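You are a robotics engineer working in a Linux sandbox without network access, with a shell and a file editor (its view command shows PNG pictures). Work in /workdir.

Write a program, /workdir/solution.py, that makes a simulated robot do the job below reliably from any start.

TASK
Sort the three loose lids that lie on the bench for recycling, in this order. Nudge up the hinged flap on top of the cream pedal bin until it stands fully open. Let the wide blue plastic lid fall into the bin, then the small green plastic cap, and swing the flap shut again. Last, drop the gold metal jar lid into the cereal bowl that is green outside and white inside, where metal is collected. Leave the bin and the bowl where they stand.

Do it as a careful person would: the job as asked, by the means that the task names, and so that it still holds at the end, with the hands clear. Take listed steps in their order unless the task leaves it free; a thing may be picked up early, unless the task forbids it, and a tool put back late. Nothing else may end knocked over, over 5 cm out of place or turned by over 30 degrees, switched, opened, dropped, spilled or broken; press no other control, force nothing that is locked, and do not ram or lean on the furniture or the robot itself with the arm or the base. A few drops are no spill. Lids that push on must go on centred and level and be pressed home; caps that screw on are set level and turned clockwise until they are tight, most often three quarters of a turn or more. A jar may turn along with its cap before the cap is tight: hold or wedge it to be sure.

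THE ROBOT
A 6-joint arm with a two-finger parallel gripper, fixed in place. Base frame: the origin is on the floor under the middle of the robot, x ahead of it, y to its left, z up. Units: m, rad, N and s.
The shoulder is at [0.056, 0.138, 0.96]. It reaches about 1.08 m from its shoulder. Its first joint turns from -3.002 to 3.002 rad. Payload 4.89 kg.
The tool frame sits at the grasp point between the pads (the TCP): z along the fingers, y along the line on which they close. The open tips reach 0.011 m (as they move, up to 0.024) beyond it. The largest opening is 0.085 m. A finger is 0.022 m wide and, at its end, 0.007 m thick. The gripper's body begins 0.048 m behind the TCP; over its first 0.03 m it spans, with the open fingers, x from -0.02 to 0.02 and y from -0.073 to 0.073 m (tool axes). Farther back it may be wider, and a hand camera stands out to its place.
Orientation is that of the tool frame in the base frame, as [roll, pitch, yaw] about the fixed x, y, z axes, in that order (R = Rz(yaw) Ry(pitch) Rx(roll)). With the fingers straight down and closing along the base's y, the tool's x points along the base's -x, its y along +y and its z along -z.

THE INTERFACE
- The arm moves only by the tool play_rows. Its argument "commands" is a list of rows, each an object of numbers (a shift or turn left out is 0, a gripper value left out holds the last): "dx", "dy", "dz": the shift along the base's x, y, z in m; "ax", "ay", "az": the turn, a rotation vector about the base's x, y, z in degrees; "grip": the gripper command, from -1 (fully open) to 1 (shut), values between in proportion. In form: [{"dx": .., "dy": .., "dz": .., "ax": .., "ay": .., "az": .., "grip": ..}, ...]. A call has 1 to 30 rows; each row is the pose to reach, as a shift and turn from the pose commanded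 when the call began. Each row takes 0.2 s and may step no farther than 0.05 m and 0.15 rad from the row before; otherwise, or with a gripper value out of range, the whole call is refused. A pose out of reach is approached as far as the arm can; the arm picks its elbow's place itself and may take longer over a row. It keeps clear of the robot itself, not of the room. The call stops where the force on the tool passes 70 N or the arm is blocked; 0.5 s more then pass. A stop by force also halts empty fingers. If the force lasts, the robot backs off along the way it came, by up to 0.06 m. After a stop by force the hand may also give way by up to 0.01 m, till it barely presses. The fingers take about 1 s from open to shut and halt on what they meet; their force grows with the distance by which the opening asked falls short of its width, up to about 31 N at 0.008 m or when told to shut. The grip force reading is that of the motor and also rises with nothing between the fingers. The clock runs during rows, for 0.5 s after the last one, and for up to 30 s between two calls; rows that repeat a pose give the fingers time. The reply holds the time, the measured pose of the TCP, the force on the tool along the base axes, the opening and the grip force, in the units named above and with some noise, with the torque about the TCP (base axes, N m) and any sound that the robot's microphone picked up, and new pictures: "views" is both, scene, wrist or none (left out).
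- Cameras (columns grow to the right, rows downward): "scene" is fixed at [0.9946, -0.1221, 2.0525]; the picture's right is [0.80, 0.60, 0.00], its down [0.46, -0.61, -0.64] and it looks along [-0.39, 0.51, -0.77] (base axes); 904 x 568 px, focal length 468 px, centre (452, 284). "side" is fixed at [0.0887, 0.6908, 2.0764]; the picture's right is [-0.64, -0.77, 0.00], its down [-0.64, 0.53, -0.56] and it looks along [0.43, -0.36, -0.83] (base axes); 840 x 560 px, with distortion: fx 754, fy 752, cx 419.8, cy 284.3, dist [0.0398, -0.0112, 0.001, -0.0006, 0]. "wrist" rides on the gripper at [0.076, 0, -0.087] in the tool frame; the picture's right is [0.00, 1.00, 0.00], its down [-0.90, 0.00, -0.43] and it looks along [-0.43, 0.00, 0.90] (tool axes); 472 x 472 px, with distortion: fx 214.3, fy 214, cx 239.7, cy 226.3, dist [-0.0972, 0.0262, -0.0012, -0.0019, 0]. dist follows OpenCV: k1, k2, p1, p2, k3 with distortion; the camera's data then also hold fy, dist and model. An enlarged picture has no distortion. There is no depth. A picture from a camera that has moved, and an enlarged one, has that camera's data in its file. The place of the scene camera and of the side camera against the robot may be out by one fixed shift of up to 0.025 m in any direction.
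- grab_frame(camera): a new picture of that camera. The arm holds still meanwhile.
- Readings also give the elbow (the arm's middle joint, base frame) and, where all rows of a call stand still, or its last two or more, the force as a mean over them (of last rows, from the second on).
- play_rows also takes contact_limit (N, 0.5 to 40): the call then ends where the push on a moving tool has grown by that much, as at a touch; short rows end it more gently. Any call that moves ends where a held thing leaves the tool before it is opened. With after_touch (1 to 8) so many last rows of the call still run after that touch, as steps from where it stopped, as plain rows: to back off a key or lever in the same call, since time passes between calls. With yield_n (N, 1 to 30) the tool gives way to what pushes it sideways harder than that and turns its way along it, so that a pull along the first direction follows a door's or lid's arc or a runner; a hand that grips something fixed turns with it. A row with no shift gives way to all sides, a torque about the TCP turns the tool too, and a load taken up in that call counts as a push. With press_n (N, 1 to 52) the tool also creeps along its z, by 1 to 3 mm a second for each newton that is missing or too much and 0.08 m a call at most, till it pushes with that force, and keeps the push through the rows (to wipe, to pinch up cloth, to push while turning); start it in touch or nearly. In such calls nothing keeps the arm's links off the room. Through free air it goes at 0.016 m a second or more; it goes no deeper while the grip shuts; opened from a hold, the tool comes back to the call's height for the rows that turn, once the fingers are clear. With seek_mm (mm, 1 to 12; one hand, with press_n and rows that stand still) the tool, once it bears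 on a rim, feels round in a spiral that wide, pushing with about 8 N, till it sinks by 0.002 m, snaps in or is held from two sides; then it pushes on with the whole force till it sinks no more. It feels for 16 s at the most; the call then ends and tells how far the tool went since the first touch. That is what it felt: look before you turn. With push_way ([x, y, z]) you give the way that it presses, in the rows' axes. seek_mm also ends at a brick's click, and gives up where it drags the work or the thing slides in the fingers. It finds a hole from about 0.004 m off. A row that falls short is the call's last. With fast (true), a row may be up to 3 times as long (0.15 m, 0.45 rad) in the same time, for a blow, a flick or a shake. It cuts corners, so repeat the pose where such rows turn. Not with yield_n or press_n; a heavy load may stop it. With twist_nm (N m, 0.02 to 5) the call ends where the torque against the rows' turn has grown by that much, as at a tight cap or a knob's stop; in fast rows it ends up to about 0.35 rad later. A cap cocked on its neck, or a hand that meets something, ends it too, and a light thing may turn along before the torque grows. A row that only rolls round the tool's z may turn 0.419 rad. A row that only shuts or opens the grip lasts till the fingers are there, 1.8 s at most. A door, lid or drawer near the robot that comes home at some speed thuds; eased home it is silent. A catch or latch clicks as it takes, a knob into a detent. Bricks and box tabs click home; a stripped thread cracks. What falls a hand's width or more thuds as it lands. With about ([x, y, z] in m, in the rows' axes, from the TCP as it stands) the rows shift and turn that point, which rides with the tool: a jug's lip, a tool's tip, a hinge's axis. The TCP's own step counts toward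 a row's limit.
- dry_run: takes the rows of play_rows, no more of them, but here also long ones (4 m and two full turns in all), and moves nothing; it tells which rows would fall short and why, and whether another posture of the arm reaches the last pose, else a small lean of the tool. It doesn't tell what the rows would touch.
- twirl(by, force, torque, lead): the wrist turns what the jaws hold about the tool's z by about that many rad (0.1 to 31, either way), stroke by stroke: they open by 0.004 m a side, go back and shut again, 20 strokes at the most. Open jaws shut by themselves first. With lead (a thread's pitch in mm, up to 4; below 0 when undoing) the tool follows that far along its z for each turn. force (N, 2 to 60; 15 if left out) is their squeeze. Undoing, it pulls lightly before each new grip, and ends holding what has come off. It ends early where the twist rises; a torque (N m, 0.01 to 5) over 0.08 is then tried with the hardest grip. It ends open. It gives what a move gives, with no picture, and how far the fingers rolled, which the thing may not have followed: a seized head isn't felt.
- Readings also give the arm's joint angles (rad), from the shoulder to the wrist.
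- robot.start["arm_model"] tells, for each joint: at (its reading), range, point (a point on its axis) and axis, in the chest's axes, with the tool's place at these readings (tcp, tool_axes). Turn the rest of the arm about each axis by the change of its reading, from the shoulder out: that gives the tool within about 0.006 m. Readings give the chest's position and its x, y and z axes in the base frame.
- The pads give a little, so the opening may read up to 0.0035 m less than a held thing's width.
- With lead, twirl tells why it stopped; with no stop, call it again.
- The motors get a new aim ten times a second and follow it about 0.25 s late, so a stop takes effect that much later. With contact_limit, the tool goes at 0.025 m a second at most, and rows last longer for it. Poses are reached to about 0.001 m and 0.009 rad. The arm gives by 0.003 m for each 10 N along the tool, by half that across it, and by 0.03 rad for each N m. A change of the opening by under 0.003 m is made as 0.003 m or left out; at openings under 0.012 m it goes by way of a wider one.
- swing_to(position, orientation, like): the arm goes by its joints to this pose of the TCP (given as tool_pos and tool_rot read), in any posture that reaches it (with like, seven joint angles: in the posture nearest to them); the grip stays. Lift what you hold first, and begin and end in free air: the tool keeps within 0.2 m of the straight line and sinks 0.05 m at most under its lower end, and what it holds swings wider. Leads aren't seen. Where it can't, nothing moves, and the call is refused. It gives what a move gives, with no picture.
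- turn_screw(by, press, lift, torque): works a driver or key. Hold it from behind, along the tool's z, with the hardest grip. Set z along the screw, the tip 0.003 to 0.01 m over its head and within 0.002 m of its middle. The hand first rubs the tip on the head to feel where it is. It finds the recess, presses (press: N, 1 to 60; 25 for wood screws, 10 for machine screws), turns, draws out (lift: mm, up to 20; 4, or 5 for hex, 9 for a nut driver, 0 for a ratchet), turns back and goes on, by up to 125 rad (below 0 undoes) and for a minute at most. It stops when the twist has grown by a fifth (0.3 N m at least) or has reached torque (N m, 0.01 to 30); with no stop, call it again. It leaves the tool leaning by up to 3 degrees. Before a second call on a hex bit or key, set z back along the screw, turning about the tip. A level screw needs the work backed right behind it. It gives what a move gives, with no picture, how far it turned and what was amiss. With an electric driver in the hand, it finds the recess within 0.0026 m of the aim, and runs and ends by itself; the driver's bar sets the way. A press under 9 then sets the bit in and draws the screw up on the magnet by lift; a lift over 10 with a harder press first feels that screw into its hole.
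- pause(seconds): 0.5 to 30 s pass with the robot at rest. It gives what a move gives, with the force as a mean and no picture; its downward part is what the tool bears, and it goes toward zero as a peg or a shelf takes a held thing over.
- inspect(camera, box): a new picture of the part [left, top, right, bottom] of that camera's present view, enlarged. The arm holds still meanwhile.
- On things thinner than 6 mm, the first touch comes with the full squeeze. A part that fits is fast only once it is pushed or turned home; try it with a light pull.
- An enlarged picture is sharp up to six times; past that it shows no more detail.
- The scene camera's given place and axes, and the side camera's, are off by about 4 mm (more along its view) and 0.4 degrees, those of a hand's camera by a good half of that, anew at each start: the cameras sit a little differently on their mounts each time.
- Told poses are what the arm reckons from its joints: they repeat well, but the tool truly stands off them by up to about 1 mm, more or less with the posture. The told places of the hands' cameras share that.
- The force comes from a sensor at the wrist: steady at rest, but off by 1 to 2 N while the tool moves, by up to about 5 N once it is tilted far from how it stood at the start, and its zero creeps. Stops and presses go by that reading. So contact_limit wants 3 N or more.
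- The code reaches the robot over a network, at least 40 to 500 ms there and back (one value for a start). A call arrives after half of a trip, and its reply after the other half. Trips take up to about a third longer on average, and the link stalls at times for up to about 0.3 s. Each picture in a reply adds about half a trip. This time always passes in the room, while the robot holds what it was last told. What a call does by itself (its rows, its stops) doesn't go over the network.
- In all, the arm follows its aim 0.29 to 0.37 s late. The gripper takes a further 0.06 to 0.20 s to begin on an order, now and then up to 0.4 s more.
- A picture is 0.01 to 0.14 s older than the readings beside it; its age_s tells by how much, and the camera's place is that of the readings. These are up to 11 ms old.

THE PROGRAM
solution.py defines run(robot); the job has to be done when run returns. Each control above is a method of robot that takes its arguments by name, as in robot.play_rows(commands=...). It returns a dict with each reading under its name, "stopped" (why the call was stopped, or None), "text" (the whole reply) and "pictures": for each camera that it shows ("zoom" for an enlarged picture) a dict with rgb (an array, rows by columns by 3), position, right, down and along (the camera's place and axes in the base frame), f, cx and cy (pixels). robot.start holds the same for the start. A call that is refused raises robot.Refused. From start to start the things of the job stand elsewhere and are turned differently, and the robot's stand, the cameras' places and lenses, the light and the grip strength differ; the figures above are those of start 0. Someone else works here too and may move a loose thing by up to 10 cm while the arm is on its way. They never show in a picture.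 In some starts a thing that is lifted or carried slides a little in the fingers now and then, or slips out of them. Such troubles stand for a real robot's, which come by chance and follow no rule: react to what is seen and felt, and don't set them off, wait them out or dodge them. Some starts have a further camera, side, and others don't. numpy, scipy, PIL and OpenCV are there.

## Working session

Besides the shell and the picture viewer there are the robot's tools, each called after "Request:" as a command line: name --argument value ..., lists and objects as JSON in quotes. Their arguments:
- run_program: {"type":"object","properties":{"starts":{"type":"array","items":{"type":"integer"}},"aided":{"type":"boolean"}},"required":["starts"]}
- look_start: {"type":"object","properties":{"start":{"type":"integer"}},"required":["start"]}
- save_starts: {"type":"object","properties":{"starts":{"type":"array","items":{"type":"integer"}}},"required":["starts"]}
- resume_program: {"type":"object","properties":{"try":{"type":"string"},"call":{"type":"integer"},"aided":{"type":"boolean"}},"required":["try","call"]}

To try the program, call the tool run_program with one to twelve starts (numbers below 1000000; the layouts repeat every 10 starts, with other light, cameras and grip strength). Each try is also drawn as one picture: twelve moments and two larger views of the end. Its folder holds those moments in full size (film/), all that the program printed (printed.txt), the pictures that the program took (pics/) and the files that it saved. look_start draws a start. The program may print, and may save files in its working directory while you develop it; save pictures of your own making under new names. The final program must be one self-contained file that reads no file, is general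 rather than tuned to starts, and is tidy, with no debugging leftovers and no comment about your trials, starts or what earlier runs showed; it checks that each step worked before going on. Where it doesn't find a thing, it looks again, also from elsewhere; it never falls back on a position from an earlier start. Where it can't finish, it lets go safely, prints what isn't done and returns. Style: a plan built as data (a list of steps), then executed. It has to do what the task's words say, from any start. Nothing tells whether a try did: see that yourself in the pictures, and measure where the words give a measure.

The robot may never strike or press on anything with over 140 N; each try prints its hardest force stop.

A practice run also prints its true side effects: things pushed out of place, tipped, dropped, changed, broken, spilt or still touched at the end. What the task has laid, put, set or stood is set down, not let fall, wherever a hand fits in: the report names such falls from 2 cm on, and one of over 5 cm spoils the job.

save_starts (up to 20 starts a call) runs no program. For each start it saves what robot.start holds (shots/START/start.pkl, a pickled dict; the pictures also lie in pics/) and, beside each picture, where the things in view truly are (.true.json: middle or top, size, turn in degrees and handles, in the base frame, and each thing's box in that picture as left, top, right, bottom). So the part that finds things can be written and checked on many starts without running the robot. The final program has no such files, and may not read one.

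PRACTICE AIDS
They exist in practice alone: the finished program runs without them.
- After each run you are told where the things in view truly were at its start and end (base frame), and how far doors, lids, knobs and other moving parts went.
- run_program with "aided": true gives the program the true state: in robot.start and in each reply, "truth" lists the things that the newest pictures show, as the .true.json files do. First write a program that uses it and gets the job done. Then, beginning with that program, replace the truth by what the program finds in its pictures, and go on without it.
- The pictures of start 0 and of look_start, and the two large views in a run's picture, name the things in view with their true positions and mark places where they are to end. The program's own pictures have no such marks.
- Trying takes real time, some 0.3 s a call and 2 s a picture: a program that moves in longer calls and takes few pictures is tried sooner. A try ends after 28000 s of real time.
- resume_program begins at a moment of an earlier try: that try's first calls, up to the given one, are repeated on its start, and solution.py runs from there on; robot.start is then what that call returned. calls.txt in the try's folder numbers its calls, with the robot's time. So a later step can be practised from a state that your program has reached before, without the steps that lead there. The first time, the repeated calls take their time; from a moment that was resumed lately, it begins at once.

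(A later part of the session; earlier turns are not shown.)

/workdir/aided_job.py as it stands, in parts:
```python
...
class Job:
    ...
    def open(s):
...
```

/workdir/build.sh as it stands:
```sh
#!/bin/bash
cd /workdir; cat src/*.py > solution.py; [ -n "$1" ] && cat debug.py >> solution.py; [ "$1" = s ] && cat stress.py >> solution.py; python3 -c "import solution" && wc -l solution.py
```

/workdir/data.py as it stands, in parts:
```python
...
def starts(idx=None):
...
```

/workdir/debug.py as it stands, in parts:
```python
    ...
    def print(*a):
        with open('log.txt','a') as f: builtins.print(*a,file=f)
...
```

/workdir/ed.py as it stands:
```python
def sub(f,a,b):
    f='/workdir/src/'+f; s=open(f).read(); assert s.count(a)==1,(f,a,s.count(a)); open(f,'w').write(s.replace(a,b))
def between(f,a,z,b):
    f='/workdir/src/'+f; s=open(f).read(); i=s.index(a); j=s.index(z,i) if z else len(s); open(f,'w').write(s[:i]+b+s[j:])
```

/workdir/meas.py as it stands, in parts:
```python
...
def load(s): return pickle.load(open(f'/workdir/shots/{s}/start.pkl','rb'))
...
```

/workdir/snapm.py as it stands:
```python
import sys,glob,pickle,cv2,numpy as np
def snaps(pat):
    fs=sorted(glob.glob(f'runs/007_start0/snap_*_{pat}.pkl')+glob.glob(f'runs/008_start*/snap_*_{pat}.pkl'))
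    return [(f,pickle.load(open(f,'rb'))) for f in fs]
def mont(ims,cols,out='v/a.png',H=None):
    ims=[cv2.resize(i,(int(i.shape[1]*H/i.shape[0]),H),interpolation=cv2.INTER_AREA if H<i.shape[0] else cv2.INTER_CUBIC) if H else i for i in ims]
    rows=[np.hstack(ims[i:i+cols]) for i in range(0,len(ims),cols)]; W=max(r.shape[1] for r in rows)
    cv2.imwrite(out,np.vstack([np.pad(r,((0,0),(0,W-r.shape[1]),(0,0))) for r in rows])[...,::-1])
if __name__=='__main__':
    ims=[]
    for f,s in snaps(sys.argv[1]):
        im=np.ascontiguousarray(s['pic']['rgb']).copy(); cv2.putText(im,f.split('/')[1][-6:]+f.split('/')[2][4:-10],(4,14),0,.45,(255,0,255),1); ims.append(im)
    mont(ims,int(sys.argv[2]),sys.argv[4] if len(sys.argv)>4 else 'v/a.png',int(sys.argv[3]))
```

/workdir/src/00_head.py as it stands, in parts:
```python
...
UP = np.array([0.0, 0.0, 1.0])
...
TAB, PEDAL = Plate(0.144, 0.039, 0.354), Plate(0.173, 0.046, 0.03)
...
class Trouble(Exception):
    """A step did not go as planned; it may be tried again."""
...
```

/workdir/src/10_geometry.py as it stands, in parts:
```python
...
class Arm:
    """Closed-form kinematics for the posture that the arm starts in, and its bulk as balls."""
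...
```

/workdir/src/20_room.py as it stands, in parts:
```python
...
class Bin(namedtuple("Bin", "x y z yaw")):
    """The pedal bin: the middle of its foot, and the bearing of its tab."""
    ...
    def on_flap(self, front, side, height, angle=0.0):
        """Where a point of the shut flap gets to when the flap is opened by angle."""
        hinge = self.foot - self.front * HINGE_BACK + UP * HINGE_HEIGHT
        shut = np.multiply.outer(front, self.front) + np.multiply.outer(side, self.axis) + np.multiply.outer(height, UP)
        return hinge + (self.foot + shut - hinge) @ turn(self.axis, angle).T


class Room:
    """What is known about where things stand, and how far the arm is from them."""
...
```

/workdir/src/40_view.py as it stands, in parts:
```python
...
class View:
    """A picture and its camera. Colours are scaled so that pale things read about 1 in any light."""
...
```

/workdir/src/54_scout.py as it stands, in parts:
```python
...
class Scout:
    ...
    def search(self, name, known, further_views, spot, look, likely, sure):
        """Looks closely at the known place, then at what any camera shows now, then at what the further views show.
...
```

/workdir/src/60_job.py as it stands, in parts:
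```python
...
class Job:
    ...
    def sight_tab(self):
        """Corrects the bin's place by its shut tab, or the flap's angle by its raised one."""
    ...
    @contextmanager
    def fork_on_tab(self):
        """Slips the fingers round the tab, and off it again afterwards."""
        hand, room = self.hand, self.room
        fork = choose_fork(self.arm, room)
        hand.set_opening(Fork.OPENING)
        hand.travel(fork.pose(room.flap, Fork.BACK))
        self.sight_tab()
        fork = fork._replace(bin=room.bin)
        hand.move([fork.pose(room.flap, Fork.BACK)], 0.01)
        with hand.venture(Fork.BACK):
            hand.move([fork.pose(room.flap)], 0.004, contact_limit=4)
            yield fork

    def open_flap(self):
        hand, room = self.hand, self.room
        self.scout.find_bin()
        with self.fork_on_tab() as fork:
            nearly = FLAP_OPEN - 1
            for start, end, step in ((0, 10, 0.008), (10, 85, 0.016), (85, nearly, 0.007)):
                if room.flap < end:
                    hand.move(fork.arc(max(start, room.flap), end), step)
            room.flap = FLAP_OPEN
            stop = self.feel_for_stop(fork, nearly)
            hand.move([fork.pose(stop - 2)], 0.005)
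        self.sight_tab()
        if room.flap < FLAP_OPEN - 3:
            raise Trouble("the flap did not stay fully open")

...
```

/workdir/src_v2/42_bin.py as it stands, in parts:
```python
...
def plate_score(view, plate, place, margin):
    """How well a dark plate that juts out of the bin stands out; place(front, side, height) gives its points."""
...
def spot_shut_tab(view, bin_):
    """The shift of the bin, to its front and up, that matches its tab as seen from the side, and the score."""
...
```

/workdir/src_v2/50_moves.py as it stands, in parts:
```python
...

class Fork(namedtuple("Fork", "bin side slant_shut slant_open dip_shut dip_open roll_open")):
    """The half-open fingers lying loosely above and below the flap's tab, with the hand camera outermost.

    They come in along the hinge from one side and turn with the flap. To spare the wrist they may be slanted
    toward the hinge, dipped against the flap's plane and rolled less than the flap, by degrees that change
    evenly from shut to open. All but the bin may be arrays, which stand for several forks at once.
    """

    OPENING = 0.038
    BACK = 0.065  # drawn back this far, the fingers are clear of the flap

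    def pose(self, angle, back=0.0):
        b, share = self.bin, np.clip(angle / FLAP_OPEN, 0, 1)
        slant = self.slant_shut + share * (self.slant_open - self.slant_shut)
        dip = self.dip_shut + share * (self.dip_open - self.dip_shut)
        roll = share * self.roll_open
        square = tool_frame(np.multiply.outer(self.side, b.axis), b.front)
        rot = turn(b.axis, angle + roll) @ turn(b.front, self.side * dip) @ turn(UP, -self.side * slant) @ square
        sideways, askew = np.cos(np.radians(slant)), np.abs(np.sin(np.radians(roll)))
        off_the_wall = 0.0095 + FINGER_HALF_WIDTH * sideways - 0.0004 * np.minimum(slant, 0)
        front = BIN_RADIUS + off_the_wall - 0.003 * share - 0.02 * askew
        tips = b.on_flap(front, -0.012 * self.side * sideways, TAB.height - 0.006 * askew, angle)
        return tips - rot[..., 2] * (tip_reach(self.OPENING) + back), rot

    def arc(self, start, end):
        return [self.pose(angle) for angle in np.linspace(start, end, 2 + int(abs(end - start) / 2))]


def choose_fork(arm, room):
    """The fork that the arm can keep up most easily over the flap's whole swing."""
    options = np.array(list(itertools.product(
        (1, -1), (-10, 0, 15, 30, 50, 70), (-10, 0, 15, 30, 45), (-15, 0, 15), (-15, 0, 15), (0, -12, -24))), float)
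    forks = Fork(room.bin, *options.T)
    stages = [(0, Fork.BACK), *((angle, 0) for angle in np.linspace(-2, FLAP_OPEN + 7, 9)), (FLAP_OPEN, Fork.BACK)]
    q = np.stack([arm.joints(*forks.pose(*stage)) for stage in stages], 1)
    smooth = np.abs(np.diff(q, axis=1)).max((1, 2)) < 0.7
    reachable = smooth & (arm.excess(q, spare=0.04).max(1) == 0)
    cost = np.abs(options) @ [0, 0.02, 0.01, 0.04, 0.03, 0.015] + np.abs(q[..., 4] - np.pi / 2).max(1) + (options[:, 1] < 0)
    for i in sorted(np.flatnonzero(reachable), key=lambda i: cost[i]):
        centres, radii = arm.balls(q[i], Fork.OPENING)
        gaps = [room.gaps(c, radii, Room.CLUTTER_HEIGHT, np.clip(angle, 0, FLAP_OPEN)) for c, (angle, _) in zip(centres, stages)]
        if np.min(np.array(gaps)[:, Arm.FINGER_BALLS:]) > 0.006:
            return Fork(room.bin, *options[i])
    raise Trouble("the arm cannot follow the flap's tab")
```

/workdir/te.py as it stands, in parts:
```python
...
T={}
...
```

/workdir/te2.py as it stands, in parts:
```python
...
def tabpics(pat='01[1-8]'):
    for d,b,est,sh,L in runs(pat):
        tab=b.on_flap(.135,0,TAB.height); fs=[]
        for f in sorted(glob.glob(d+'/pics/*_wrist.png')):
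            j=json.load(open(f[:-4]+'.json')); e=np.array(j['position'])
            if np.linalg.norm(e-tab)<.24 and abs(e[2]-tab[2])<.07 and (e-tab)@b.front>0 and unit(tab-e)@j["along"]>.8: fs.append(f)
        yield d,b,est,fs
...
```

```bash
cd /workdir && cat src/54_scout.py src/10_geometry.py; ls runs
```

```text
# ---------------------------------------------------------------- looking for things

class Scout:
    """Finds things: a glimpse in any view gives a lead, and a close look with the hand camera settles it."""

    CLEAR_SIGHT = unit([-0.2, 0.0, 1.0])  # in tool axes: well inside the hand camera's view, and past the fingers

    def __init__(self, hand):
        self.hand, self.robot, self.planner = hand, hand.robot, hand.planner
        self.arm, self.room = hand.arm, hand.planner.room
        self.last_seen = {}
        self.look_alikes = defaultdict(list)  # places of what resembled a lid while the lid lay elsewhere

    def view(self, camera="wrist"):
        return View(self.robot.grab_frame(camera=camera)["pictures"][camera], self.room.bench)

    def view_from(self, poses):
        """The hand camera's view from the first of the poses that the arm can take, if any."""
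        pose = self.planner.first_usable(poses, self.hand.opening, self.hand.load)
        if pose is None:
            return None
        self.hand.travel(pose)
        return self.view()

    def look_at(self, target, distance, slants=(0, 12, 24, 36, 48)):
        """A view of the target that the bin doesn't block, slanted from straight down by the first slant possible."""
        outward = self.arm.outward(target)

        def poses():
            for slant, aside in itertools.product(slants, (0, 45, -45, 90, -90)):
                sight = leaning(turn(UP, aside) @ outward, slant)[:, 2]
                if self.room.to_bin(target - np.outer(np.linspace(0.3, 1, 12), sight * distance)).min() > 0.01:
                    for roll, lean in itertools.product((0, 50, -50, 100, -100), (0, 15, 30)):
                        rot = leaning(outward, lean, roll)
                        if sight @ rot @ self.CLEAR_SIGHT > 0.95:
                            yield target - sight * distance - rot @ HAND_CAMERA, rot

        return self.view_from(poses())

    def look_at_bin(self, foot):
        room = self.room
        if room.bin is None or flat_distance(foot, room.bin) > 0.015:
            room.bin, room.bench = Bin(*foot, room.bin.yaw if room.bin else 0.0), foot[2]
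        stands = ((30, 0.17, 0.53), (30, 0.14, 0.52), (30, 0.21, 0.53), (40, 0.17, 0.53), (40, 0.25, 0.53))
        return self.view_from((foot - level(bearing(foot)) * short + UP * height, leaning(self.arm.outward(foot), lean))
                              for lean, short, height in stands)

    def sweep(self):
        """Views from as high as the hand is, with the whole arm turned to either side."""
        home = self.hand.joints
        return (self.view_from([self.arm.pose(home + [pan, 0, 0, 0, 0, 0])]) for pan in (-0.4, 0.4, -0.8, 0.8))

    def survey(self, place):
        """Views from high over the place and its surroundings."""
        outward = level(bearing(place))
        for out, left in ((0, 0), (0.22, 0), (0.1, -0.25), (0.1, 0.25), (0.3, -0.25), (0.3, 0.25), (0.1, -0.5)):
            spot = place + outward * out + np.cross(UP, outward) * left
            yield self.look_at(np.array([*spot[:2], self.room.bench]), 0.46)

    def search(self, name, known, further_views, spot, look, likely, sure):
        """Looks closely at the known place, then at what any camera shows now, then at what the further views show.

        Returns the first sighting that is sure, or else the best that is more than likely, and its view.
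        """
        def best_first(*views):
            sightings = (s for view in views if view for s in spot(view) if s.score >= likely)
            return sorted(sightings, key=lambda s: -s.score)

        def batches():
            yield [] if known is None else [known]
            yield [s.place for s in best_first(*map(self.view, self.robot.start["pictures"]))]
            for view in further_views():
                yield [s.place for s in best_first(view)]

        tried, best, best_score = [], None, (2 * likely + sure) / 3
        for leads in batches():
            while leads:
                place = leads.pop(0)
                if all(flat_distance(place, old) > 0.035 for old in tried):
                    tried.append(place)
                    view = look(place)
                    sightings = best_first(view)
                    for sighting in sightings:
                        if sighting.score > best_score and flat_distance(sighting.place, place) <= 0.035:
                            best, best_score = (sighting, view), sighting.score
                    if best_score >= sure:
                        return best
                    leads = [s.place for s in sightings] + leads
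        if best is None:
            raise Missing("the %s is nowhere to be seen" % name)
        return best

    def find_bin(self):
        """Places the bin, and tells from its mouth whether the flap is up."""
        room, known = self.room, self.room.bin
        sighting, view = self.search("bin", known and known.foot, self.sweep, spot_bin, self.look_at_bin, 0.4, 0.42)
        shut = mouth_darkness(view, sighting.place) < 0.5
        if known and np.linalg.norm(sighting.place - known.foot) < 0.015:
            room.bin = Bin(*(sighting.place + 2 * known.foot) / 3, known.yaw)
        else:
            room.bin = spot_front(view, sighting.place, shut)
        room.bench, room.flap = room.bin.z, 0.0 if shut else FLAP_OPEN

    def find_bowl(self):
        room = self.room
        sighting, _ = self.search("bowl", room.bowl, lambda: self.survey(room.bin.foot), spot_bowl,
                                  lambda foot: self.look_at(foot + UP * 0.05, 0.3, (36, 45, 24, 54)), 0.3, 0.33)
        room.bowl = sighting.place

    def sightings(self, lid, view):
        """What may be the lid in the view; where a look-alike stands, only what surely is."""
        return [s for s in spot_lid(view, lid, self.room) if s.score >= lid.sure_score
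                or all(flat_distance(s.place, other) > 0.05 for other in self.look_alikes[lid])]

    def find_lid(self, lid):
        """A sighting of the lid from above, and its view."""
        near, seen = self.last_seen.get(lid), []
        middle = (self.room.bin.foot + self.room.bowl) / 2 if near is None else near

        def spot(view):
            sightings = self.sightings(lid, view)
            seen.extend(s.place for s in sightings)
            return sightings

        self.hand.set_opening(FULL_OPENING)
        sighting, view = self.search(lid.name, near, lambda: self.survey(middle), spot,
                                     lambda place: self.look_at(place, 0.35), 0.2, lid.sure_score)
        self.last_seen[lid] = sighting.place
        if sighting.score >= lid.sure_score:
            self.look_alikes[lid] += [place for place in seen if flat_distance(place, sighting.place) > 0.08]
        return sighting, view


# ---------------------------------------------------------------- geometry

def unit(v):
    v = np.asarray(v, float)
    return v / np.linalg.norm(v, axis=-1, keepdims=True)


def dot(a, b):
    return np.sum(a * b, axis=-1)


def level(angle):
    """Level unit vectors that point along the given bearings."""
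    angle = np.asarray(angle, float)
    return np.stack([np.cos(angle), np.sin(angle), np.zeros_like(angle)], -1)


def bearing(v):
    return math.atan2(v[1], v[0])


def flat_distance(a, b):
    return float(np.hypot(a[0] - b[0], a[1] - b[1]))


def turn(axis, degrees):
    return Rotation.from_rotvec(np.multiply.outer(degrees, unit(axis)), degrees=True).as_matrix()


def tool_frame(z, x):
    """Tool axes as columns, with the fingers along z and the hand camera toward x."""
    z = unit(z)
    x = unit(x - z * dot(x, z)[..., None])
    return np.stack([x, np.cross(z, x), z], -1)


def leaning(outward, lean, roll=0.0):
    """Fingers down, leant outward and rolled from having the camera on the robot's side."""
    z = -UP * math.cos(math.radians(lean)) + outward * math.sin(math.radians(lean))
    return turn(z, roll) @ tool_frame(z, -outward - UP)


def to_cylinder(points, centre, axis, radius, half_length):
    """Signed distance of points from a solid cylinder."""
    offset = points - centre
    along = offset @ axis
    radial = np.sqrt(np.maximum(dot(offset, offset) - along ** 2, 0)) - radius
    axial = np.abs(along) - half_length
    outside = np.hypot(np.maximum(radial, 0), np.maximum(axial, 0))
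    return outside + np.minimum(np.maximum(radial, axial), 0)


def tip_reach(opening):
    """How far the finger tips stand beyond the TCP; they swing forward as they shut."""
    return math.sqrt(0.057 ** 2 - (opening / 2 - 0.005) ** 2) - 0.0322


class Arm:
    """Closed-form kinematics for the posture that the arm starts in, and its bulk as balls."""

    # Joint ranges that stay off the robot's own body and away from singular postures.
    LOW = np.array([-1.6, -0.72, 0.30, 0.0, 0.25, -3.0])
    HIGH = np.array([1.5, 1.60, 2.65, 4.6, 2.62, 3.0])
    # Turned to the left, the elbow cannot lean far back, for the robot's mast: (first joints, least second joints).
    MAST = ((0.3, 0.5, 0.65, 0.9, 1.5), (-0.72, -0.42, -0.30, -0.24, -0.19))
    FINGER_BALLS, HAND_BALLS = 8, 16

    def __init__(self, start):
        model, chest = start["arm_model"], np.array(start["chest position"])
        point, axis = np.array(model["point"]) + chest, np.array(model["axis"])
        tcp = np.array(model["tcp"]) + chest

        def in_plane(v):
            return np.linalg.norm(v - axis[1] * (v @ axis[1]))

        self.base = point[0]
        self.hand = (tcp - point[5]) @ axis[6]
        wrist = tcp - axis[6] * self.hand
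        self.upper, self.fore = in_plane(point[3] - point[1]), in_plane(point[4] - point[3])
        self.neck, self.offset = in_plane(wrist - point[4]), (wrist - self.base) @ axis[1]

    def outward(self, point):
        """The level direction in which the arm stretches to reach the point."""
        span = max(flat_distance(point, self.base), 2 * self.offset)
        return level(bearing(point - self.base) - math.asin(self.offset / span))

    def joints(self, pos, rot):
        """Joint angles for TCP poses; one out of reach gets a straight elbow."""
        z, x = rot[..., 2], rot[..., 0]
        wrist = pos - z * self.hand - self.base
        span = np.maximum(np.hypot(wrist[..., 0], wrist[..., 1]), self.offset)
        pan = np.arctan2(wrist[..., 1], wrist[..., 0]) - np.arcsin(self.offset / span)
        out, left = level(pan), level(pan + np.pi / 2)
        neck = unit(np.cross(left, z) + 1e-9)
        end = wrist + neck * self.neck
        far, high = dot(end, out), end[..., 2]
        cosine = (far ** 2 + high ** 2 - self.upper ** 2 - self.fore ** 2) / (2 * self.upper * self.fore)
        elbow = np.arccos(np.clip(cosine, -1, 1))
        lift = np.arctan2(far, high) - np.arctan2(self.fore * np.sin(elbow), self.upper + self.fore * np.cos(elbow))
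        pitch = lift + elbow + np.arctan2(-neck[..., 2], -dot(neck, out))
        yaw = np.arccos(np.clip(dot(z, left), -1, 1))
        roll = np.arctan2(dot(np.cross(neck, x), z), dot(neck, x))
        return np.stack([pan, lift, elbow, pitch, yaw, roll], -1)

    def chain(self, q):
        """The arm's sideways axis, elbow, forearm end and wrist, and the TCP's place and axes."""
        out, left = level(q[..., 0]), level(q[..., 0] + np.pi / 2)
        lift, elbow, pitch, yaw, roll = (q[..., i, None] for i in range(1, 6))
        bend = self.base + self.upper * (out * np.sin(lift) + UP * np.cos(lift))
        end = bend + self.fore * (out * np.sin(lift + elbow) + UP * np.cos(lift + elbow))
        neck = -out * np.cos(pitch - lift - elbow) - UP * np.sin(pitch - lift - elbow)
        wrist = end + left * self.offset - neck * self.neck
        z = left * np.cos(yaw) + np.cross(neck, left) * np.sin(yaw)
        x = neck * np.cos(roll) + np.cross(z, neck) * np.sin(roll)
        return left, bend, end, wrist, wrist + z * self.hand, np.stack([x, np.cross(z, x), z], -1)

    def pose(self, q):
        return self.chain(q)[-2:]

    def excess(self, q, spare=0.0):
        """By how much the joints leave their usable ranges, narrowed by spare."""
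        at_mast = np.maximum(np.interp(q[..., 0], *self.MAST) + spare - q[..., 1], 0)
        return at_mast + np.sum(np.maximum(self.LOW + spare - q, 0) + np.maximum(q + spare - self.HIGH, 0), -1)

    def balls(self, q, opening):
        """Centres and radii of balls that cover the fingers, the hand and the links, in that order."""
        left, bend, end, wrist, pos, rot = self.chain(q)
        tip, half = tip_reach(opening), opening / 2
        finger = [(half + 0.003, tip - 0.009, 0.011), (half + 0.005, tip - 0.028, 0.013),
                  (half + 0.014, tip - 0.050, 0.019), (0.030 + half / 2, -0.072, 0.024)]
        hand = np.array([(0, side * y, z, r) for y, z, r in finger for side in (-1, 1)] + [
            (0, 0, -0.085, 0.036), (0, 0, -0.120, 0.044), (0, 0, -0.160, 0.044), (0, 0, -0.200, 0.046),
            (0, 0, -0.260, 0.054), (0.083, 0, -0.101, 0.025), (0.056, 0, -0.116, 0.014), (-0.050, 0, -0.115, 0.030)])
        side = left * self.offset
        links = [(wrist, 0.05), ((wrist + end + side) / 2, 0.046), (end + side, 0.056), (end + side / 2, 0.046),
                 (end - side / 6, 0.056), (bend + side * 1.1, 0.078), (bend + side * 0.3, 0.07),
                 (bend * 0.75 + self.base * 0.25 + side, 0.06)]
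        links += [(bend + (end - bend) * t, 0.055) for t in (0.15, 0.32, 0.49, 0.66, 0.83)]
        centres = np.concatenate([pos[..., None, :] + hand[:, :3] @ np.swapaxes(rot, -1, -2),
                                  np.stack([centre for centre, _ in links], -2)], -2)
        return centres, np.concatenate([hand[:, 3], [radius for _, radius in links]])


002_start0
003_start0
004_start0
005_start0
006_start0
007_start0
008_start1
008_start2
008_start3
008_start4
008_start5
008_start6
008_start7
008_start8
008_start9
010_start0
011_start21
011_start22
011_start23
011_start24
011_start25
011_start26
012_start22
012_start27
012_start28
012_start29
013_start2
013_start3
013_start6
013_start9
014_start3
014_start6
015_start32
015_start35
016_start40
016_start41
016_start42
016_start43
016_start44
016_start45
016_start46
016_start47
016_start48
016_start49
017_start0
017_start1
017_start2
017_start3
017_start4
017_start6
017_start8
017_start9
018_start1
018_start3
018_start4
018_start5
018_start8
019_start40
019_start48
```

```bash
cd /workdir && cp -r src src_v3 && cat > te3.py <<'EOF'
from te2 import *
R=[]
for d,b,est,fs in tabpics('01[1-9]'):
    if not fs: print('none',d); continue
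    row=[]
    for f in (fs[0],fs[-1]):
        v=View(pic(f),.9)
        lifts=np.arange(-.012,.0121,.0005)
        sc=plate_score(v,TAB,lambda *at: est.on_flap(*at)+lifts[:,None,None]*UP,0.002)
        sh,s3=spot_shut_tab(v,est)
        e=(est.foot-b.foot)
        row+=[lifts[sc.argmax()]*1e3+e[2]*1e3,sc.max(),sh[2]*1e3+e[2]*1e3,s3]
    R.append([e@b.front*1e3,e[2]*1e3]+row)
    print(d[5:],np.round(R[-1],2))
R=np.array(R); np.set_printoptions(precision=2,suppress=True); print(R.mean(0),R.std(0),R.min(0),R.max(0),sep='\n')
EOF
./build.sh; python te3.py
```

```text
1219 solution.py
011_start21 [-0.37  1.67  0.17  0.46  0.42  0.48  0.17  0.46  0.4   0.48]
011_start22 [-1.55  0.33 -1.67  0.46 -1.45  0.49 -1.67  0.46 -1.45  0.49]
011_start23 [-3.81  1.   -3.5   0.43 -3.23  0.5  -3.    0.44 -2.96  0.49]
011_start24 [1.99 1.   1.   0.46 1.25 0.49 1.5  0.45 1.46 0.49]
011_start25 [-1.65 -2.    1.    0.44  0.84  0.49  1.    0.44  0.84  0.49]
011_start26 [-1.56 -1.    1.5   0.42  1.28  0.48  2.    0.42  1.32  0.48]
012_start22 [-1.08  1.   -1.5   0.48 -1.42  0.49 -1.    0.49 -1.3   0.49]
012_start27 [-0.61 -0.67 -0.17  0.49 -0.02  0.5   0.33  0.49  0.31  0.5 ]
012_start28 [-0.71  2.33 -1.67  0.42 -1.91  0.46 -1.17  0.42 -1.5   0.47]
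012_start29 [-0.61 -1.   -0.5   0.44 -0.89  0.49 -0.5   0.43 -0.93  0.49]
013_start2 [-1.55  2.   -2.    0.44 -1.72  0.46 -2.    0.44 -1.72  0.46]
013_start3 [3.17 0.67 2.17 0.44 1.95 0.46 2.17 0.44 1.95 0.46]
013_start6 [-2.28  2.33 -2.17  0.42 -2.1   0.47 -2.17  0.42 -2.1   0.47]
013_start9 [-0.84  3.    0.5   0.47  0.53  0.48  0.5   0.47  0.53  0.48]
015_start32 [ 1.28 -2.67  1.83  0.45  1.89  0.46  2.33  0.45  2.31  0.46]
015_start35 [1.07 1.   2.   0.46 2.29 0.49 2.5  0.46 2.34 0.48]
016_start40 [ 0.34  5.33 -1.17  0.46 -1.23  0.48 -1.17  0.45 -0.57  0.48]
016_start41 [-3.67  0.67 -2.83  0.45 -2.72  0.48 -1.83  0.45 -1.52  0.48]
016_start42 [ 0.57 -1.33  0.17  0.46 -0.14  0.49  0.17  0.46  0.22  0.49]
016_start43 [-1.39 -1.    0.    0.45 -0.31  0.48  0.    0.45 -0.06  0.48]
016_start44 [-0.13 -1.    1.5   0.45  1.74  0.5   1.5   0.45  1.36  0.5 ]
016_start45 [-3.82  4.67 -1.83  0.4  -1.15  0.46 -1.33  0.41 -1.21  0.46]
016_start46 [-3.52 -1.   -0.5   0.43 -0.36  0.45 -0.5   0.44 -0.38  0.46]
016_start47 [ 0.34  2.33 -0.67  0.44 -0.62  0.48 -0.17  0.45 -0.14  0.49]
016_start48 [-1.81 -1.   -1.    0.42 -1.11  0.45 -1.5   0.4  -1.54  0.45]
016_start49 [1.99 1.67 3.67 0.44 3.45 0.49 3.67 0.44 3.47 0.5 ]
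017_start0 [-3.2  -2.67  0.33  0.47  0.35  0.49  0.83  0.48  0.85  0.5 ]
017_start1 [1.28 1.   3.   0.43 3.18 0.48 3.   0.43 2.59 0.48]
017_start2 [-1.55  2.   -1.5   0.44 -1.52  0.47 -1.5   0.44 -1.41  0.46]
017_start3 [3.24 0.   2.   0.44 2.05 0.46 2.   0.44 2.05 0.46]
017_start4 [ 0.57 -1.    0.    0.46  0.41  0.46  0.    0.46  0.41  0.46]
017_start6 [-2.17  4.   -2.5   0.41 -2.58  0.47 -2.5   0.41 -2.58  0.47]
017_start8 [ 1.5  -2.    3.5   0.37  3.64  0.46  3.5   0.37  3.73  0.46]
017_start9 [-0.37  3.    0.    0.48 -0.14  0.48  0.    0.48  0.13  0.48]
018_start1 [1.28 1.   3.   0.43 3.15 0.48 2.5  0.44 2.45 0.48]
018_start3 [2.91 0.   2.   0.44 2.14 0.46 2.5  0.44 2.3  0.46]
018_start4 [ 0.57 -1.    0.    0.46  0.12  0.46  0.    0.47  0.    0.47]
018_start5 [-4.52 -4.33 -2.33  0.47 -2.39  0.49 -2.83  0.49 -2.97  0.49]
018_start8 [ 1.05 -2.    3.5   0.38  3.83  0.46  3.5   0.38  3.52  0.46]
019_start40 [ 0.34  5.   -1.    0.47 -0.71  0.48 -1.    0.47 -0.52  0.48]
019_start48 [-2.27 -1.33 -1.33  0.42 -1.45  0.45 -1.33  0.42 -1.23  0.45]
[-0.53  0.49  0.07  0.44  0.13  0.48  0.21  0.44  0.21  0.48]
[1.96 2.17 1.87 0.03 1.87 0.01 1.85 0.03 1.78 0.02]
[-4.52 -4.33 -3.5   0.37 -3.23  0.45 -3.    0.37 -2.97  0.45]
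[3.24 5.33 3.67 0.49 3.83 0.5  3.67 0.49 3.73 0.5 ]
```

```bash
cd /workdir && python - <<'EOF'
from ed import *
between('42_bin.py','def spot_shut_tab','def spot_open_tab','''def spot_shut_tab(view, bin_):
    """The rise of the bin at which its shut tab, seen from the side, matches best, and its score."""
    def score(rise):
        return plate_score(view, TAB, lambda *at: bin_.on_flap(*at) + UP * rise, 0.002)

    rise = max(np.arange(-0.012, 0.0121, 0.0005), key=score)
    return rise, score(rise)


''')
between('60_job.py','    def sight_tab','    @contextmanager','''    def sight_tab(self):
        """Corrects the bin's height by its shut tab, or the flap's angle by its raised one."""
        room, view = self.room, self.scout.view()
        found, score = (spot_open_tab if room.flap else spot_shut_tab)(view, room.bin)
        if score < 0.2:
            raise Trouble("the flap's tab is not where it should be")
        if room.flap:
            room.flap = found
        else:
            room.bin = room.bin._replace(z=room.bin.z + 0.6 * found)

''')
EOF
./build.sh; cat > te4.py <<'EOF'
from te2 import *
rng=np.random.default_rng(0)
V=[(View(pic(fs[0]),.9),b,est) for d,b,est,fs in tabpics('01[67]') if fs]
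for r in (0,.005,.01,.02,.03,.05,.08):
    S=[]
    for v,b,est in V:
        for a in np.arange(8)*np.pi/4:
            o=(b.front*np.cos(a)+b.axis*np.sin(a))*r
            S.append(spot_shut_tab(v,Bin(*(est.foot+o),est.yaw))[1])
    S=np.reshape(S,(-1,8)); print(r,S.mean(0).round(2),S.min().round(2),S.max().round(2))
EOF
python te4.py; cat debug.py stress4.py
```

```text
1217 solution.py
0 [0.44 0.44 0.44 0.44 0.44 0.44 0.44 0.44] 0.37 0.48
0.005 [0.39 0.4  0.43 0.44 0.44 0.44 0.44 0.42] 0.31 0.49
0.01 [0.32 0.34 0.41 0.44 0.42 0.42 0.43 0.39] 0.24 0.49
0.02 [0.18 0.22 0.37 0.42 0.37 0.38 0.39 0.31] 0.1 0.47
0.03 [0.09 0.13 0.32 0.41 0.33 0.34 0.36 0.23] 0.07 0.46
0.05 [0.01 0.04 0.23 0.35 0.23 0.26 0.34 0.11] 0.0 0.46
0.08 [0.01 0.02 0.15 0.32 0.15 0.24 0.31 0.04] 0.0 0.41


# ---- dev only
def _dbg():
    import builtins
    def print(*a):
        with open('log.txt','a') as f: builtins.print(*a,file=f)
    def both(*a):
        print(*a); builtins.print(*a)
    globals()['print']=both; globals()['LOG']=print
    T=lambda j:'%6.1f'%j.reply['time_s']
    r3=lambda v:np.round(np.asarray(v,float),3).tolist()
    g=globals()
    def wrap(name,fmt):
        f=g[name]
        def w(*a,**k):
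            out=f(*a,**k); print('     ',name,fmt(out,*a)); return out
        g[name]=w
    ss=lambda o,*a:' '.join('%s %.2f%s'%(r3(s.place),s.score,'E%d'%np.degrees(bearing(s.axis)) if s.on_edge else '') for s in sorted(o,key=lambda s:-s.score)[:3] if s.score>.15)+' eye%s'%np.round(a[0].eye,2).tolist()
    wrap('spot_bin',ss); wrap('spot_bowl',ss); wrap('spot_lid',ss)
    wrap('spot_front',lambda o,*a:'%.1f'%np.degrees(o.yaw))
    wrap('spot_shut_tab',lambda o,*a:'%s %.2f'%(r3(o[0]),o[1])); wrap('spot_open_tab',lambda o,*a:'%.1f %.2f'%o)
    wrap('choose_fork',lambda o,*a:r3(o[1:])); wrap('choose_grasp',lambda o,*a:'%s w%.3f cl%.0f tilt%d'%(r3(o.place),o.width,np.degrees(o.closing),o.tilt))
    f0=Job.feel_for_stop
    def ffs(s,*a):
        o=f0(s,*a); print('      stop',o); return o
    Job.feel_for_stop=ffs
    n0=Hand.note
    def note(s,r):
        n0(s,r)
        ex=[l for l in r['text'].split('\n') if l.startswith('heard')]
        if r['stopped'] or ex: print(T(s),r['tool_pos'],'F',r['force'],'w',r['width'],(r['stopped'] or '')[:60],ex)
    Hand.note=note
    s0=Hand.set_opening
    def so(s,o):
        s0(s,o)
        if abs(s.opening-o)>.003: print(T(s),'grip',r3(s.pos),s.opening)
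    Hand.set_opening=so
    m0=g['mouth_darkness']
    def md(v,f):
        o=m0(v,f)
        if np.ndim(o)==0: print('      mouth %.2f'%o)
        return o
    g['mouth_darkness']=md
_dbg()


_run=run
def run(robot):
    class R:
        start=robot.start; Refused=robot.Refused
        def pause(s,**k): return robot.pause(**k)
        def grab_frame(s,camera): return robot.grab_frame(camera=camera)
        def play_rows(s,commands,**k):
            if S['on'] and 'dx' in commands[0] and not k:
                base=np.zeros(3); rot=Rotation.identity()
                for i in range(0,len(commands),4):
                    part=[]
                    for c in commands[i:i+4]:
                        p=np.array([c['dx'],c['dy'],c['dz']]); r=Rotation.from_rotvec([c['ax'],c['ay'],c['az']],degrees=True)
                        part.append(dict(zip(('dx','dy','dz','ax','ay','az'),map(float,[*(p-base),*(r*rot.inv()).as_rotvec(degrees=True)]))))
                    base,rot=p,r
                    rep=robot.play_rows(commands=part,views='scene' if i%8==0 else 'none'); note(rep)
                return rep
            rep=robot.play_rows(commands=commands,**k)
            if S['on']: note(rep)
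            return rep
    def note(rep):
        t={x['name']:x for x in rep.get('truth',[])}; b=t.get('pedal bin',{}); f=t.get('pedal bin lid',{})
        LOG('F',rep['time_s'],rep['force'],b.get('centre'),b.get('yaw',b.get('turn')),{k:v for k,v in f.items() if k in('angle','value','q','at')})
    S=dict(on=False); f0=Job.fork_on_tab
    @contextmanager
    def fork(s):
        with f0(s) as f:
            S['on']=True; LOG('FORK'); yield f
        S['on']=False
    Job.fork_on_tab=fork
    PLAN[:]=[PLAN[0],PLAN[1],PLAN[2],PLAN[5]]
    _run(R())
```

```bash
cd /workdir && ./build.sh d; cat stress4.py >> solution.py; grep -h choose_fork runs/016_start4*/log.txt | awk '{$1="";print}' | paste - - 
```

```text
1262 solution.py
 [1.0, 0.0, 30.0, 0.0, 0.0, 0.0]	 [1.0, 0.0, 30.0, 0.0, 0.0, 0.0]
 [1.0, 0.0, 0.0, 0.0, 0.0, -24.0]	 [1.0, 0.0, 0.0, 0.0, 0.0, -24.0]
 [1.0, 0.0, 15.0, 0.0, 0.0, -12.0]	 [1.0, 0.0, 15.0, 0.0, 0.0, -12.0]
 [1.0, 0.0, 0.0, 0.0, 0.0, -24.0]	 [1.0, 0.0, 0.0, 0.0, 0.0, -24.0]
 [1.0, 0.0, 30.0, 0.0, 0.0, 0.0]	 [1.0, 0.0, 30.0, 0.0, 0.0, 0.0]
 [1.0, 0.0, 0.0, 0.0, 0.0, -24.0]	 [1.0, 0.0, 0.0, 0.0, 0.0, -24.0]
 [-1.0, 0.0, 0.0, 0.0, 0.0, -24.0]	 [-1.0, 0.0, 0.0, 0.0, 0.0, -24.0]
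 [1.0, 0.0, 30.0, 0.0, 0.0, 0.0]	 [1.0, 0.0, 30.0, 0.0, 0.0, 0.0]
 [-1.0, 0.0, 0.0, 0.0, 0.0, -24.0]	 [-1.0, 0.0, 0.0, 0.0, 0.0, -24.0]
 [1.0, 0.0, 30.0, 0.0, 0.0, -12.0]	 [1.0, 0.0, 30.0, 0.0, 0.0, -12.0]
```

Request:
run_program --starts '[48,46,41,45]' --aided true

```text
start 48: the program ran to its end; ended at 126 s after 72 calls; force stops 0; side effects: none; picture: runs/020_start48/film.png
truly, at the start (base frame, m): pedal bin lid middle [0.438, 0.499, 1.263], turned to -0.0 degrees (shut 0.0, open 94.0); lid middle [0.87, 0.163, 0.913], turned -45.0 degrees; pedal bin middle [0.438, 0.5, 1.072], turned 47.0 degrees; lid middle [0.7, 0.276, 0.909], turned -45.0 degrees; lid middle [0.799, 0.233, 0.907], turned -45.0 degrees; cereal bowl middle [0.908, 0.447, 0.934], turned 86.0 degrees; pedal middle [0.547, 0.398, 0.939], turned to -0.0 degrees (shut 0.0, open 6.0)
truly, at the end (base frame, m): pedal bin lid middle [0.438, 0.499, 1.263], turned to -0.0 degrees (shut 0.0, open 94.0); lid middle [0.87, 0.163, 0.913], turned -45.0 degrees; pedal bin middle [0.438, 0.5, 1.072], turned 47.0 degrees; lid middle [0.7, 0.276, 0.909], turned -45.0 degrees; lid middle [0.799, 0.233, 0.907], turned -45.0 degrees; cereal bowl middle [0.908, 0.447, 0.934], turned 86.0 degrees; pedal middle [0.547, 0.398, 0.939], turned to -0.0 degrees (shut 0.0, open 6.0)
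truly, parts that move: pedal bin lid turns from 0 (shut) to 94 (open) degrees: -0 at the start, -0 to 94 on the way, -0 at the end; pedal turns from 0 (shut) to 6 (open) degrees: -0 at the start, -0 to -0 on the way, -0 at the end; kettle lid turns from 0 (shut) to 82 (open) degrees: -0 at the start, -0 to -0 on the way, -0 at the end; kitchen scale tare button slides from 0 (shut) to 2 (open) mm: -0 at the start, -0 to -0 on the way, -0 at the end
All steps are done.

start 46: the program ran to its end; ended at 119 s after 68 calls; force stops 0; side effects: none; picture: runs/020_start46/film.png
truly, at the start (base frame, m): pedal bin lid middle [0.672, 0.05, 1.263], turned to -0.0 degrees (shut 0.0, open 94.0); lid middle [0.73, -0.5, 0.913], turned -90.0 degrees; pedal bin middle [0.672, 0.051, 1.072], turned -10.0 degrees; lid middle [0.69, -0.3, 0.909], turned -90.0 degrees; lid middle [0.73, -0.4, 0.907], turned -90.0 degrees; cereal bowl middle [0.938, -0.405, 0.934], turned -43.0 degrees; pedal middle [0.646, -0.097, 0.939], turned to -0.0 degrees (shut 0.0, open 6.0)
truly, at the end (base frame, m): pedal bin lid middle [0.672, 0.05, 1.263], turned to -0.0 degrees (shut 0.0, open 94.0); lid middle [0.73, -0.5, 0.913], turned -90.0 degrees; pedal bin middle [0.672, 0.051, 1.072], turned -10.0 degrees; lid middle [0.69, -0.3, 0.909], turned -90.0 degrees; lid middle [0.73, -0.4, 0.907], turned -90.0 degrees; cereal bowl middle [0.938, -0.405, 0.934], turned -43.0 degrees; pedal middle [0.646, -0.097, 0.939], turned to -0.0 degrees (shut 0.0, open 6.0)
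truly, parts that move: pedal bin lid turns from 0 (shut) to 94 (open) degrees: -0 at the start, -0 to 94 on the way, -0 at the end; pedal turns from 0 (shut) to 6 (open) degrees: -0 at the start, -0 to -0 on the way, -0 at the end; kitchen scale tare button slides from 0 (shut) to 2 (open) mm: -0 at the start, -0 to -0 on the way, -0 at the end; kettle lid turns from 0 (shut) to 82 (open) degrees: -0 at the start, -0 to -0 on the way, -0 at the end
All steps are done.

start 41: the program ran to its end; ended at 115 s after 69 calls; force stops 0; side effects: none; picture: runs/020_start41/film.png
truly, at the start (base frame, m): pedal bin lid middle [0.623, -0.268, 1.263], turned to -0.0 degrees (shut 0.0, open 94.0); lid middle [0.269, -0.622, 0.913], turned -135.0 degrees; pedal bin middle [0.622, -0.269, 1.072], turned 135.0 degrees; lid middle [0.382, -0.453, 0.909], turned -135.0 degrees; lid middle [0.339, -0.552, 0.907], turned -135.0 degrees; cereal bowl middle [0.61, -0.578, 0.934], turned 126.0 degrees; pedal middle [0.728, -0.163, 0.939], turned to -0.0 degrees (shut 0.0, open 6.0)
truly, at the end (base frame, m): pedal bin lid middle [0.623, -0.268, 1.263], turned to -0.0 degrees (shut 0.0, open 94.0); lid middle [0.269, -0.622, 0.913], turned -135.0 degrees; pedal bin middle [0.622, -0.268, 1.072], turned 135.0 degrees; lid middle [0.382, -0.453, 0.909], turned -135.0 degrees; lid middle [0.339, -0.552, 0.907], turned -135.0 degrees; cereal bowl middle [0.61, -0.578, 0.934], turned 126.0 degrees; toaster browning dial middle [0.906, -0.27, 0.938], turned to 100.0 degrees (shut 0.0, open 250.0); mug middle [0.721, -0.41, 0.947], turned -165.0 degrees
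truly, parts that move: pedal bin lid turns from 0 (shut) to 94 (open) degrees: -0 at the start, -0 to 94 on the way, -0 at the end; pedal turns from 0 (shut) to 6 (open) degrees: -0 at the start, -0 to -0 on the way, -0 at the end; kettle lid turns from 0 (shut) to 82 (open) degrees: -0 at the start, -0 to -0 on the way, -0 at the end; kitchen scale tare button slides from 0 (shut) to 2 (open) mm: -0 at the start, -0 to -0 on the way, -0 at the end; kettle switch turns from 0 (shut) to 14 (open) degrees: 0 at the start, 0 to 0 on the way, 0 at the end; towel drawer slides from 0 (shut) to 380 (open) mm: 0 at the start, 0 to 0 on the way, 0 at the end; toaster browning dial turns from 0 (shut) to 250 (open) degrees: 100 at the start, 100 to 100 on the way, 100 at the end; toaster cancel button slides from 0 (shut) to 2 (open) mm: -0 at the start, -0 to -0 on the way, -0 at the end
All steps are done.

start 45: the program ran to its end; ended at 115 s after 69 calls; force stops 0; side effects: none; picture: runs/020_start45/film.png
truly, at the start (base frame, m): pedal bin lid middle [0.404, 0.533, 1.263], turned to -0.0 degrees (shut 0.0, open 94.0); lid middle [0.87, 0.163, 0.913], turned -45.0 degrees; pedal bin middle [0.405, 0.532, 1.072], turned -138.0 degrees; lid middle [0.7, 0.276, 0.909], turned -45.0 degrees; lid middle [0.799, 0.233, 0.907], turned -45.0 degrees; cereal bowl middle [0.81, 0.447, 0.934], turned 88.0 degrees
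truly, at the end (base frame, m): pedal bin lid middle [0.404, 0.533, 1.263], turned to -0.0 degrees (shut 0.0, open 94.0); lid middle [0.87, 0.163, 0.913], turned -45.0 degrees; pedal bin middle [0.405, 0.532, 1.072], turned -138.0 degrees; lid middle [0.7, 0.276, 0.909], turned -45.0 degrees; lid middle [0.799, 0.233, 0.907], turned -45.0 degrees; cereal bowl middle [0.81, 0.447, 0.934], turned 88.0 degrees; pedal middle [0.305, 0.644, 0.939], turned to -0.0 degrees (shut 0.0, open 6.0)
truly, parts that move: pedal bin lid turns from 0 (shut) to 94 (open) degrees: -0 at the start, -0 to 94 on the way, -0 at the end; kettle lid turns from 0 (shut) to 82 (open) degrees: -0 at the start, -0 to -0 on the way, -0 at the end; kitchen scale tare button slides from 0 (shut) to 2 (open) mm: -0 at the start, -0 to -0 on the way, -0 at the end; pedal turns from 0 (shut) to 6 (open) degrees: -0 at the start, -0 to -0 on the way, -0 at the end; toaster browning dial turns from 0 (shut) to 250 (open) degrees: 100 at the start, 100 to 100 on the way, 100 at the end; toaster cancel button slides from 0 (shut) to 2 (open) mm: -0 at the start, -0 to -0 on the way, -0 at the end
All steps are done.
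```

```bash
cd /workdir && for d in runs/020_*; do echo $d; python - $d <<'EOF'
import sys,re,numpy as np
out=[]
for l in open(sys.argv[1]+'/log.txt'):
    if l.startswith('F '):
        f=eval(re.search(r'\[[^]]*\]',l).group(0)); out.append('%.1f'%np.linalg.norm(f))
    elif l.startswith('FORK'): out.append('\n|')
    elif 'tab' in l or 'stop' in l or 'heard' in l: out.append('\n'+l.strip()+'\n')
print(' '.join(out))
EOF
done
```

```text
runs/020_start41

spot_shut_tab -0.002 0.45
 
| 1.8 2.0 1.9 5.3 8.6 12.0 1.4 2.1 1.3 1.7 2.3 1.9 1.5 1.7 0.7 
stop 95.5
 3.0 1.6 2.2 
spot_open_tab 92.8 0.42
 
spot_open_tab 92.8 0.40
 
| 2.6 2.6 2.7 1.6 2.0 1.6 2.5 2.3 3.0 1.8 1.0 2.5 2.2 2.2 2.1 
spot_shut_tab -0.001 0.44

runs/020_start45

spot_shut_tab -0.006 0.40
 
| 4.4 4.4 4.2 3.9 4.0 1.4 4.2 3.4 3.8 3.3 3.6 3.7 3.6 3.6 3.7 
stop 95.5
 3.4 3.3 3.3 
spot_open_tab 93.0 0.37
 
spot_open_tab 92.8 0.40
 
| 3.5 3.9 3.9 3.6 3.7 3.8 4.2 4.7 4.6 4.0 4.0 3.3 3.3 3.1 3.1 
spot_shut_tab -0.003 0.41

runs/020_start46

spot_shut_tab 0.0 0.45
 
| 5.9 5.6 5.9 5.3 5.0 5.1 3.6 4.8 4.6 4.2 4.3 4.7 4.2 3.9 4.3 
stop 95.5
 4.6 5.0 3.4 
spot_open_tab 93.1 0.37
 
spot_open_tab 93.1 0.35
 
| 3.9 4.0 4.5 4.1 4.3 4.6 5.1 5.0 5.2 4.6 4.6 5.6 3.2 3.3 4.0 4.3 
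spot_shut_tab 0.002 0.45

runs/020_start48

spot_shut_tab -0.0 0.42
 
| 1.6 1.4 1.5 1.4 3.0 7.6 2.1 2.0 2.1 2.2 2.3 1.8 1.9 1.9 2.2 2.8 
stop 96.0
 2.3 2.0 2.0 
spot_open_tab 93.4 0.43
 
spot_open_tab 93.4 0.44
 
| 2.6 2.5 2.3 2.5 1.8 2.1 2.3 1.9 2.7 2.5 2.0 2.2 2.2 2.6 1.5 2.3 
spot_shut_tab 0.001 0.42
```

```bash
cd /workdir && python - <<'EOF'
from ed import *
sub('50_moves.py','''class Fork(namedtuple("Fork", "bin side slant_shut slant_open dip_shut dip_open roll_open")):''','''class Fork(namedtuple("Fork", "bin raising side slant_shut slant_open dip_shut dip_open roll_open")):''')
sub('50_moves.py','''    evenly from shut to open. All but the bin may be arrays, which stand for several forks at once.
''','''    evenly from shut to open. These may be arrays, which stand for several forks at once. However it is rolled,
    the finger that pushes, the lower one when raising, stays on the tab and just off the flap's rim.
''')
sub('50_moves.py','''- 0.003 * share - 0.02 * askew''','''- 0.003 * share + (0.016 if self.raising else -0.02) * askew''')
sub('50_moves.py','def choose_fork(arm, room):','def choose_fork(arm, room, raising):')
sub('50_moves.py','forks = Fork(room.bin, *options.T)','forks = Fork(room.bin, raising, *options.T)')
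sub('50_moves.py','return Fork(room.bin, *options[i])','return Fork(room.bin, raising, *options[i])')
sub('60_job.py','def fork_on_tab(self):','def fork_on_tab(self, raising):')
sub('60_job.py','choose_fork(self.arm, room)','choose_fork(self.arm, room, raising)')
sub('60_job.py','''        with self.fork_on_tab() as fork:
            nearly''','''        with self.fork_on_tab(raising=True) as fork:
            nearly''')
sub('60_job.py','with self.fork_on_tab() as fork:','with self.fork_on_tab(raising=False) as fork:')
EOF
sed -i 's/def fork(s):/def fork(s,raising):/; s/with f0(s) as f/with f0(s,raising) as f/' stress4.py
./build.sh; cat > tf2.py <<'EOF'
from te import *
for n,p,tr,seen,st in starts(range(10)):
    pass
import pickle
for k in range(10):
    st=pickle.load(open(f'shots/{k}/start.pkl','rb')); arm=Arm(st); room=Room(); room.bench=.9
    res=[]
    for raising in (True,False):
        S={}
        rng=np.random.default_rng(0)
        for i in range(8):
            b=T[k]; room.bin=Bin(*(b.foot+rng.normal(0,.003,3)),b.yaw+rng.normal(0,.02))
            try: f=tuple(int(x) for x in choose_fork(arm,room,raising)[2:])
            except Trouble: f=None
            S[f]=S.get(f,0)+1
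        res.append(S)
    print(k,*res)
EOF
python tf2.py
```

```text
1218 solution.py
0 {(1, 0, 30, 0, 0, 0): 8} {(1, 0, 30, 0, 0, 0): 8}
1 {(1, 0, 0, 0, 0, -24): 8} {(1, 0, 0, 0, 0, -24): 8}
2 {(1, 0, 15, 0, 0, -12): 8} {(1, 0, 15, 0, 0, -12): 8}
3 {(1, 0, 0, 0, 0, -24): 8} {(1, 0, 0, 0, 0, -24): 8}
4 {(1, 0, 30, 0, 0, 0): 8} {(1, 0, 30, 0, 0, 0): 8}
5 {(1, 0, 0, 0, 0, -24): 8} {(1, 0, 0, 0, 0, -24): 8}
6 {(-1, 0, 0, 0, 0, -24): 8} {(-1, 0, 0, 0, 0, -24): 8}
7 {(1, 0, 30, 0, 0, 0): 8} {(1, 0, 30, 0, 0, 0): 8}
8 {(-1, 0, 0, 0, 0, -24): 8} {(-1, 0, 0, 0, 0, -24): 8}
9 {(1, 0, 15, 0, 0, -12): 6, (1, 0, 30, 0, 0, -12): 2} {(1, 0, 15, 0, 0, -12): 6, (1, 0, 30, 0, 0, -12): 2}
```

```bash
cd /workdir && ./build.sh d; cat stress4.py >> solution.py; cat > ff.py <<'EOF'
import sys,re,glob,numpy as np
for d in sorted(glob.glob('runs/%s_*'%sys.argv[1])):
    out=[d]
    for l in open(d+'/log.txt'):
        if l.startswith('F '):
            f=eval(re.search(r'\[[^]]*\]',l).group(0)); out.append('%.1f'%np.linalg.norm(f))
        elif l.startswith('FORK'): out.append('\n|')
        elif 'tab' in l or 'stop' in l or 'heard' in l or 'Trying' in l: out.append('<'+l.strip()+'>')
    print(' '.join(out))
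EOF
```

```text
1263 solution.py
```

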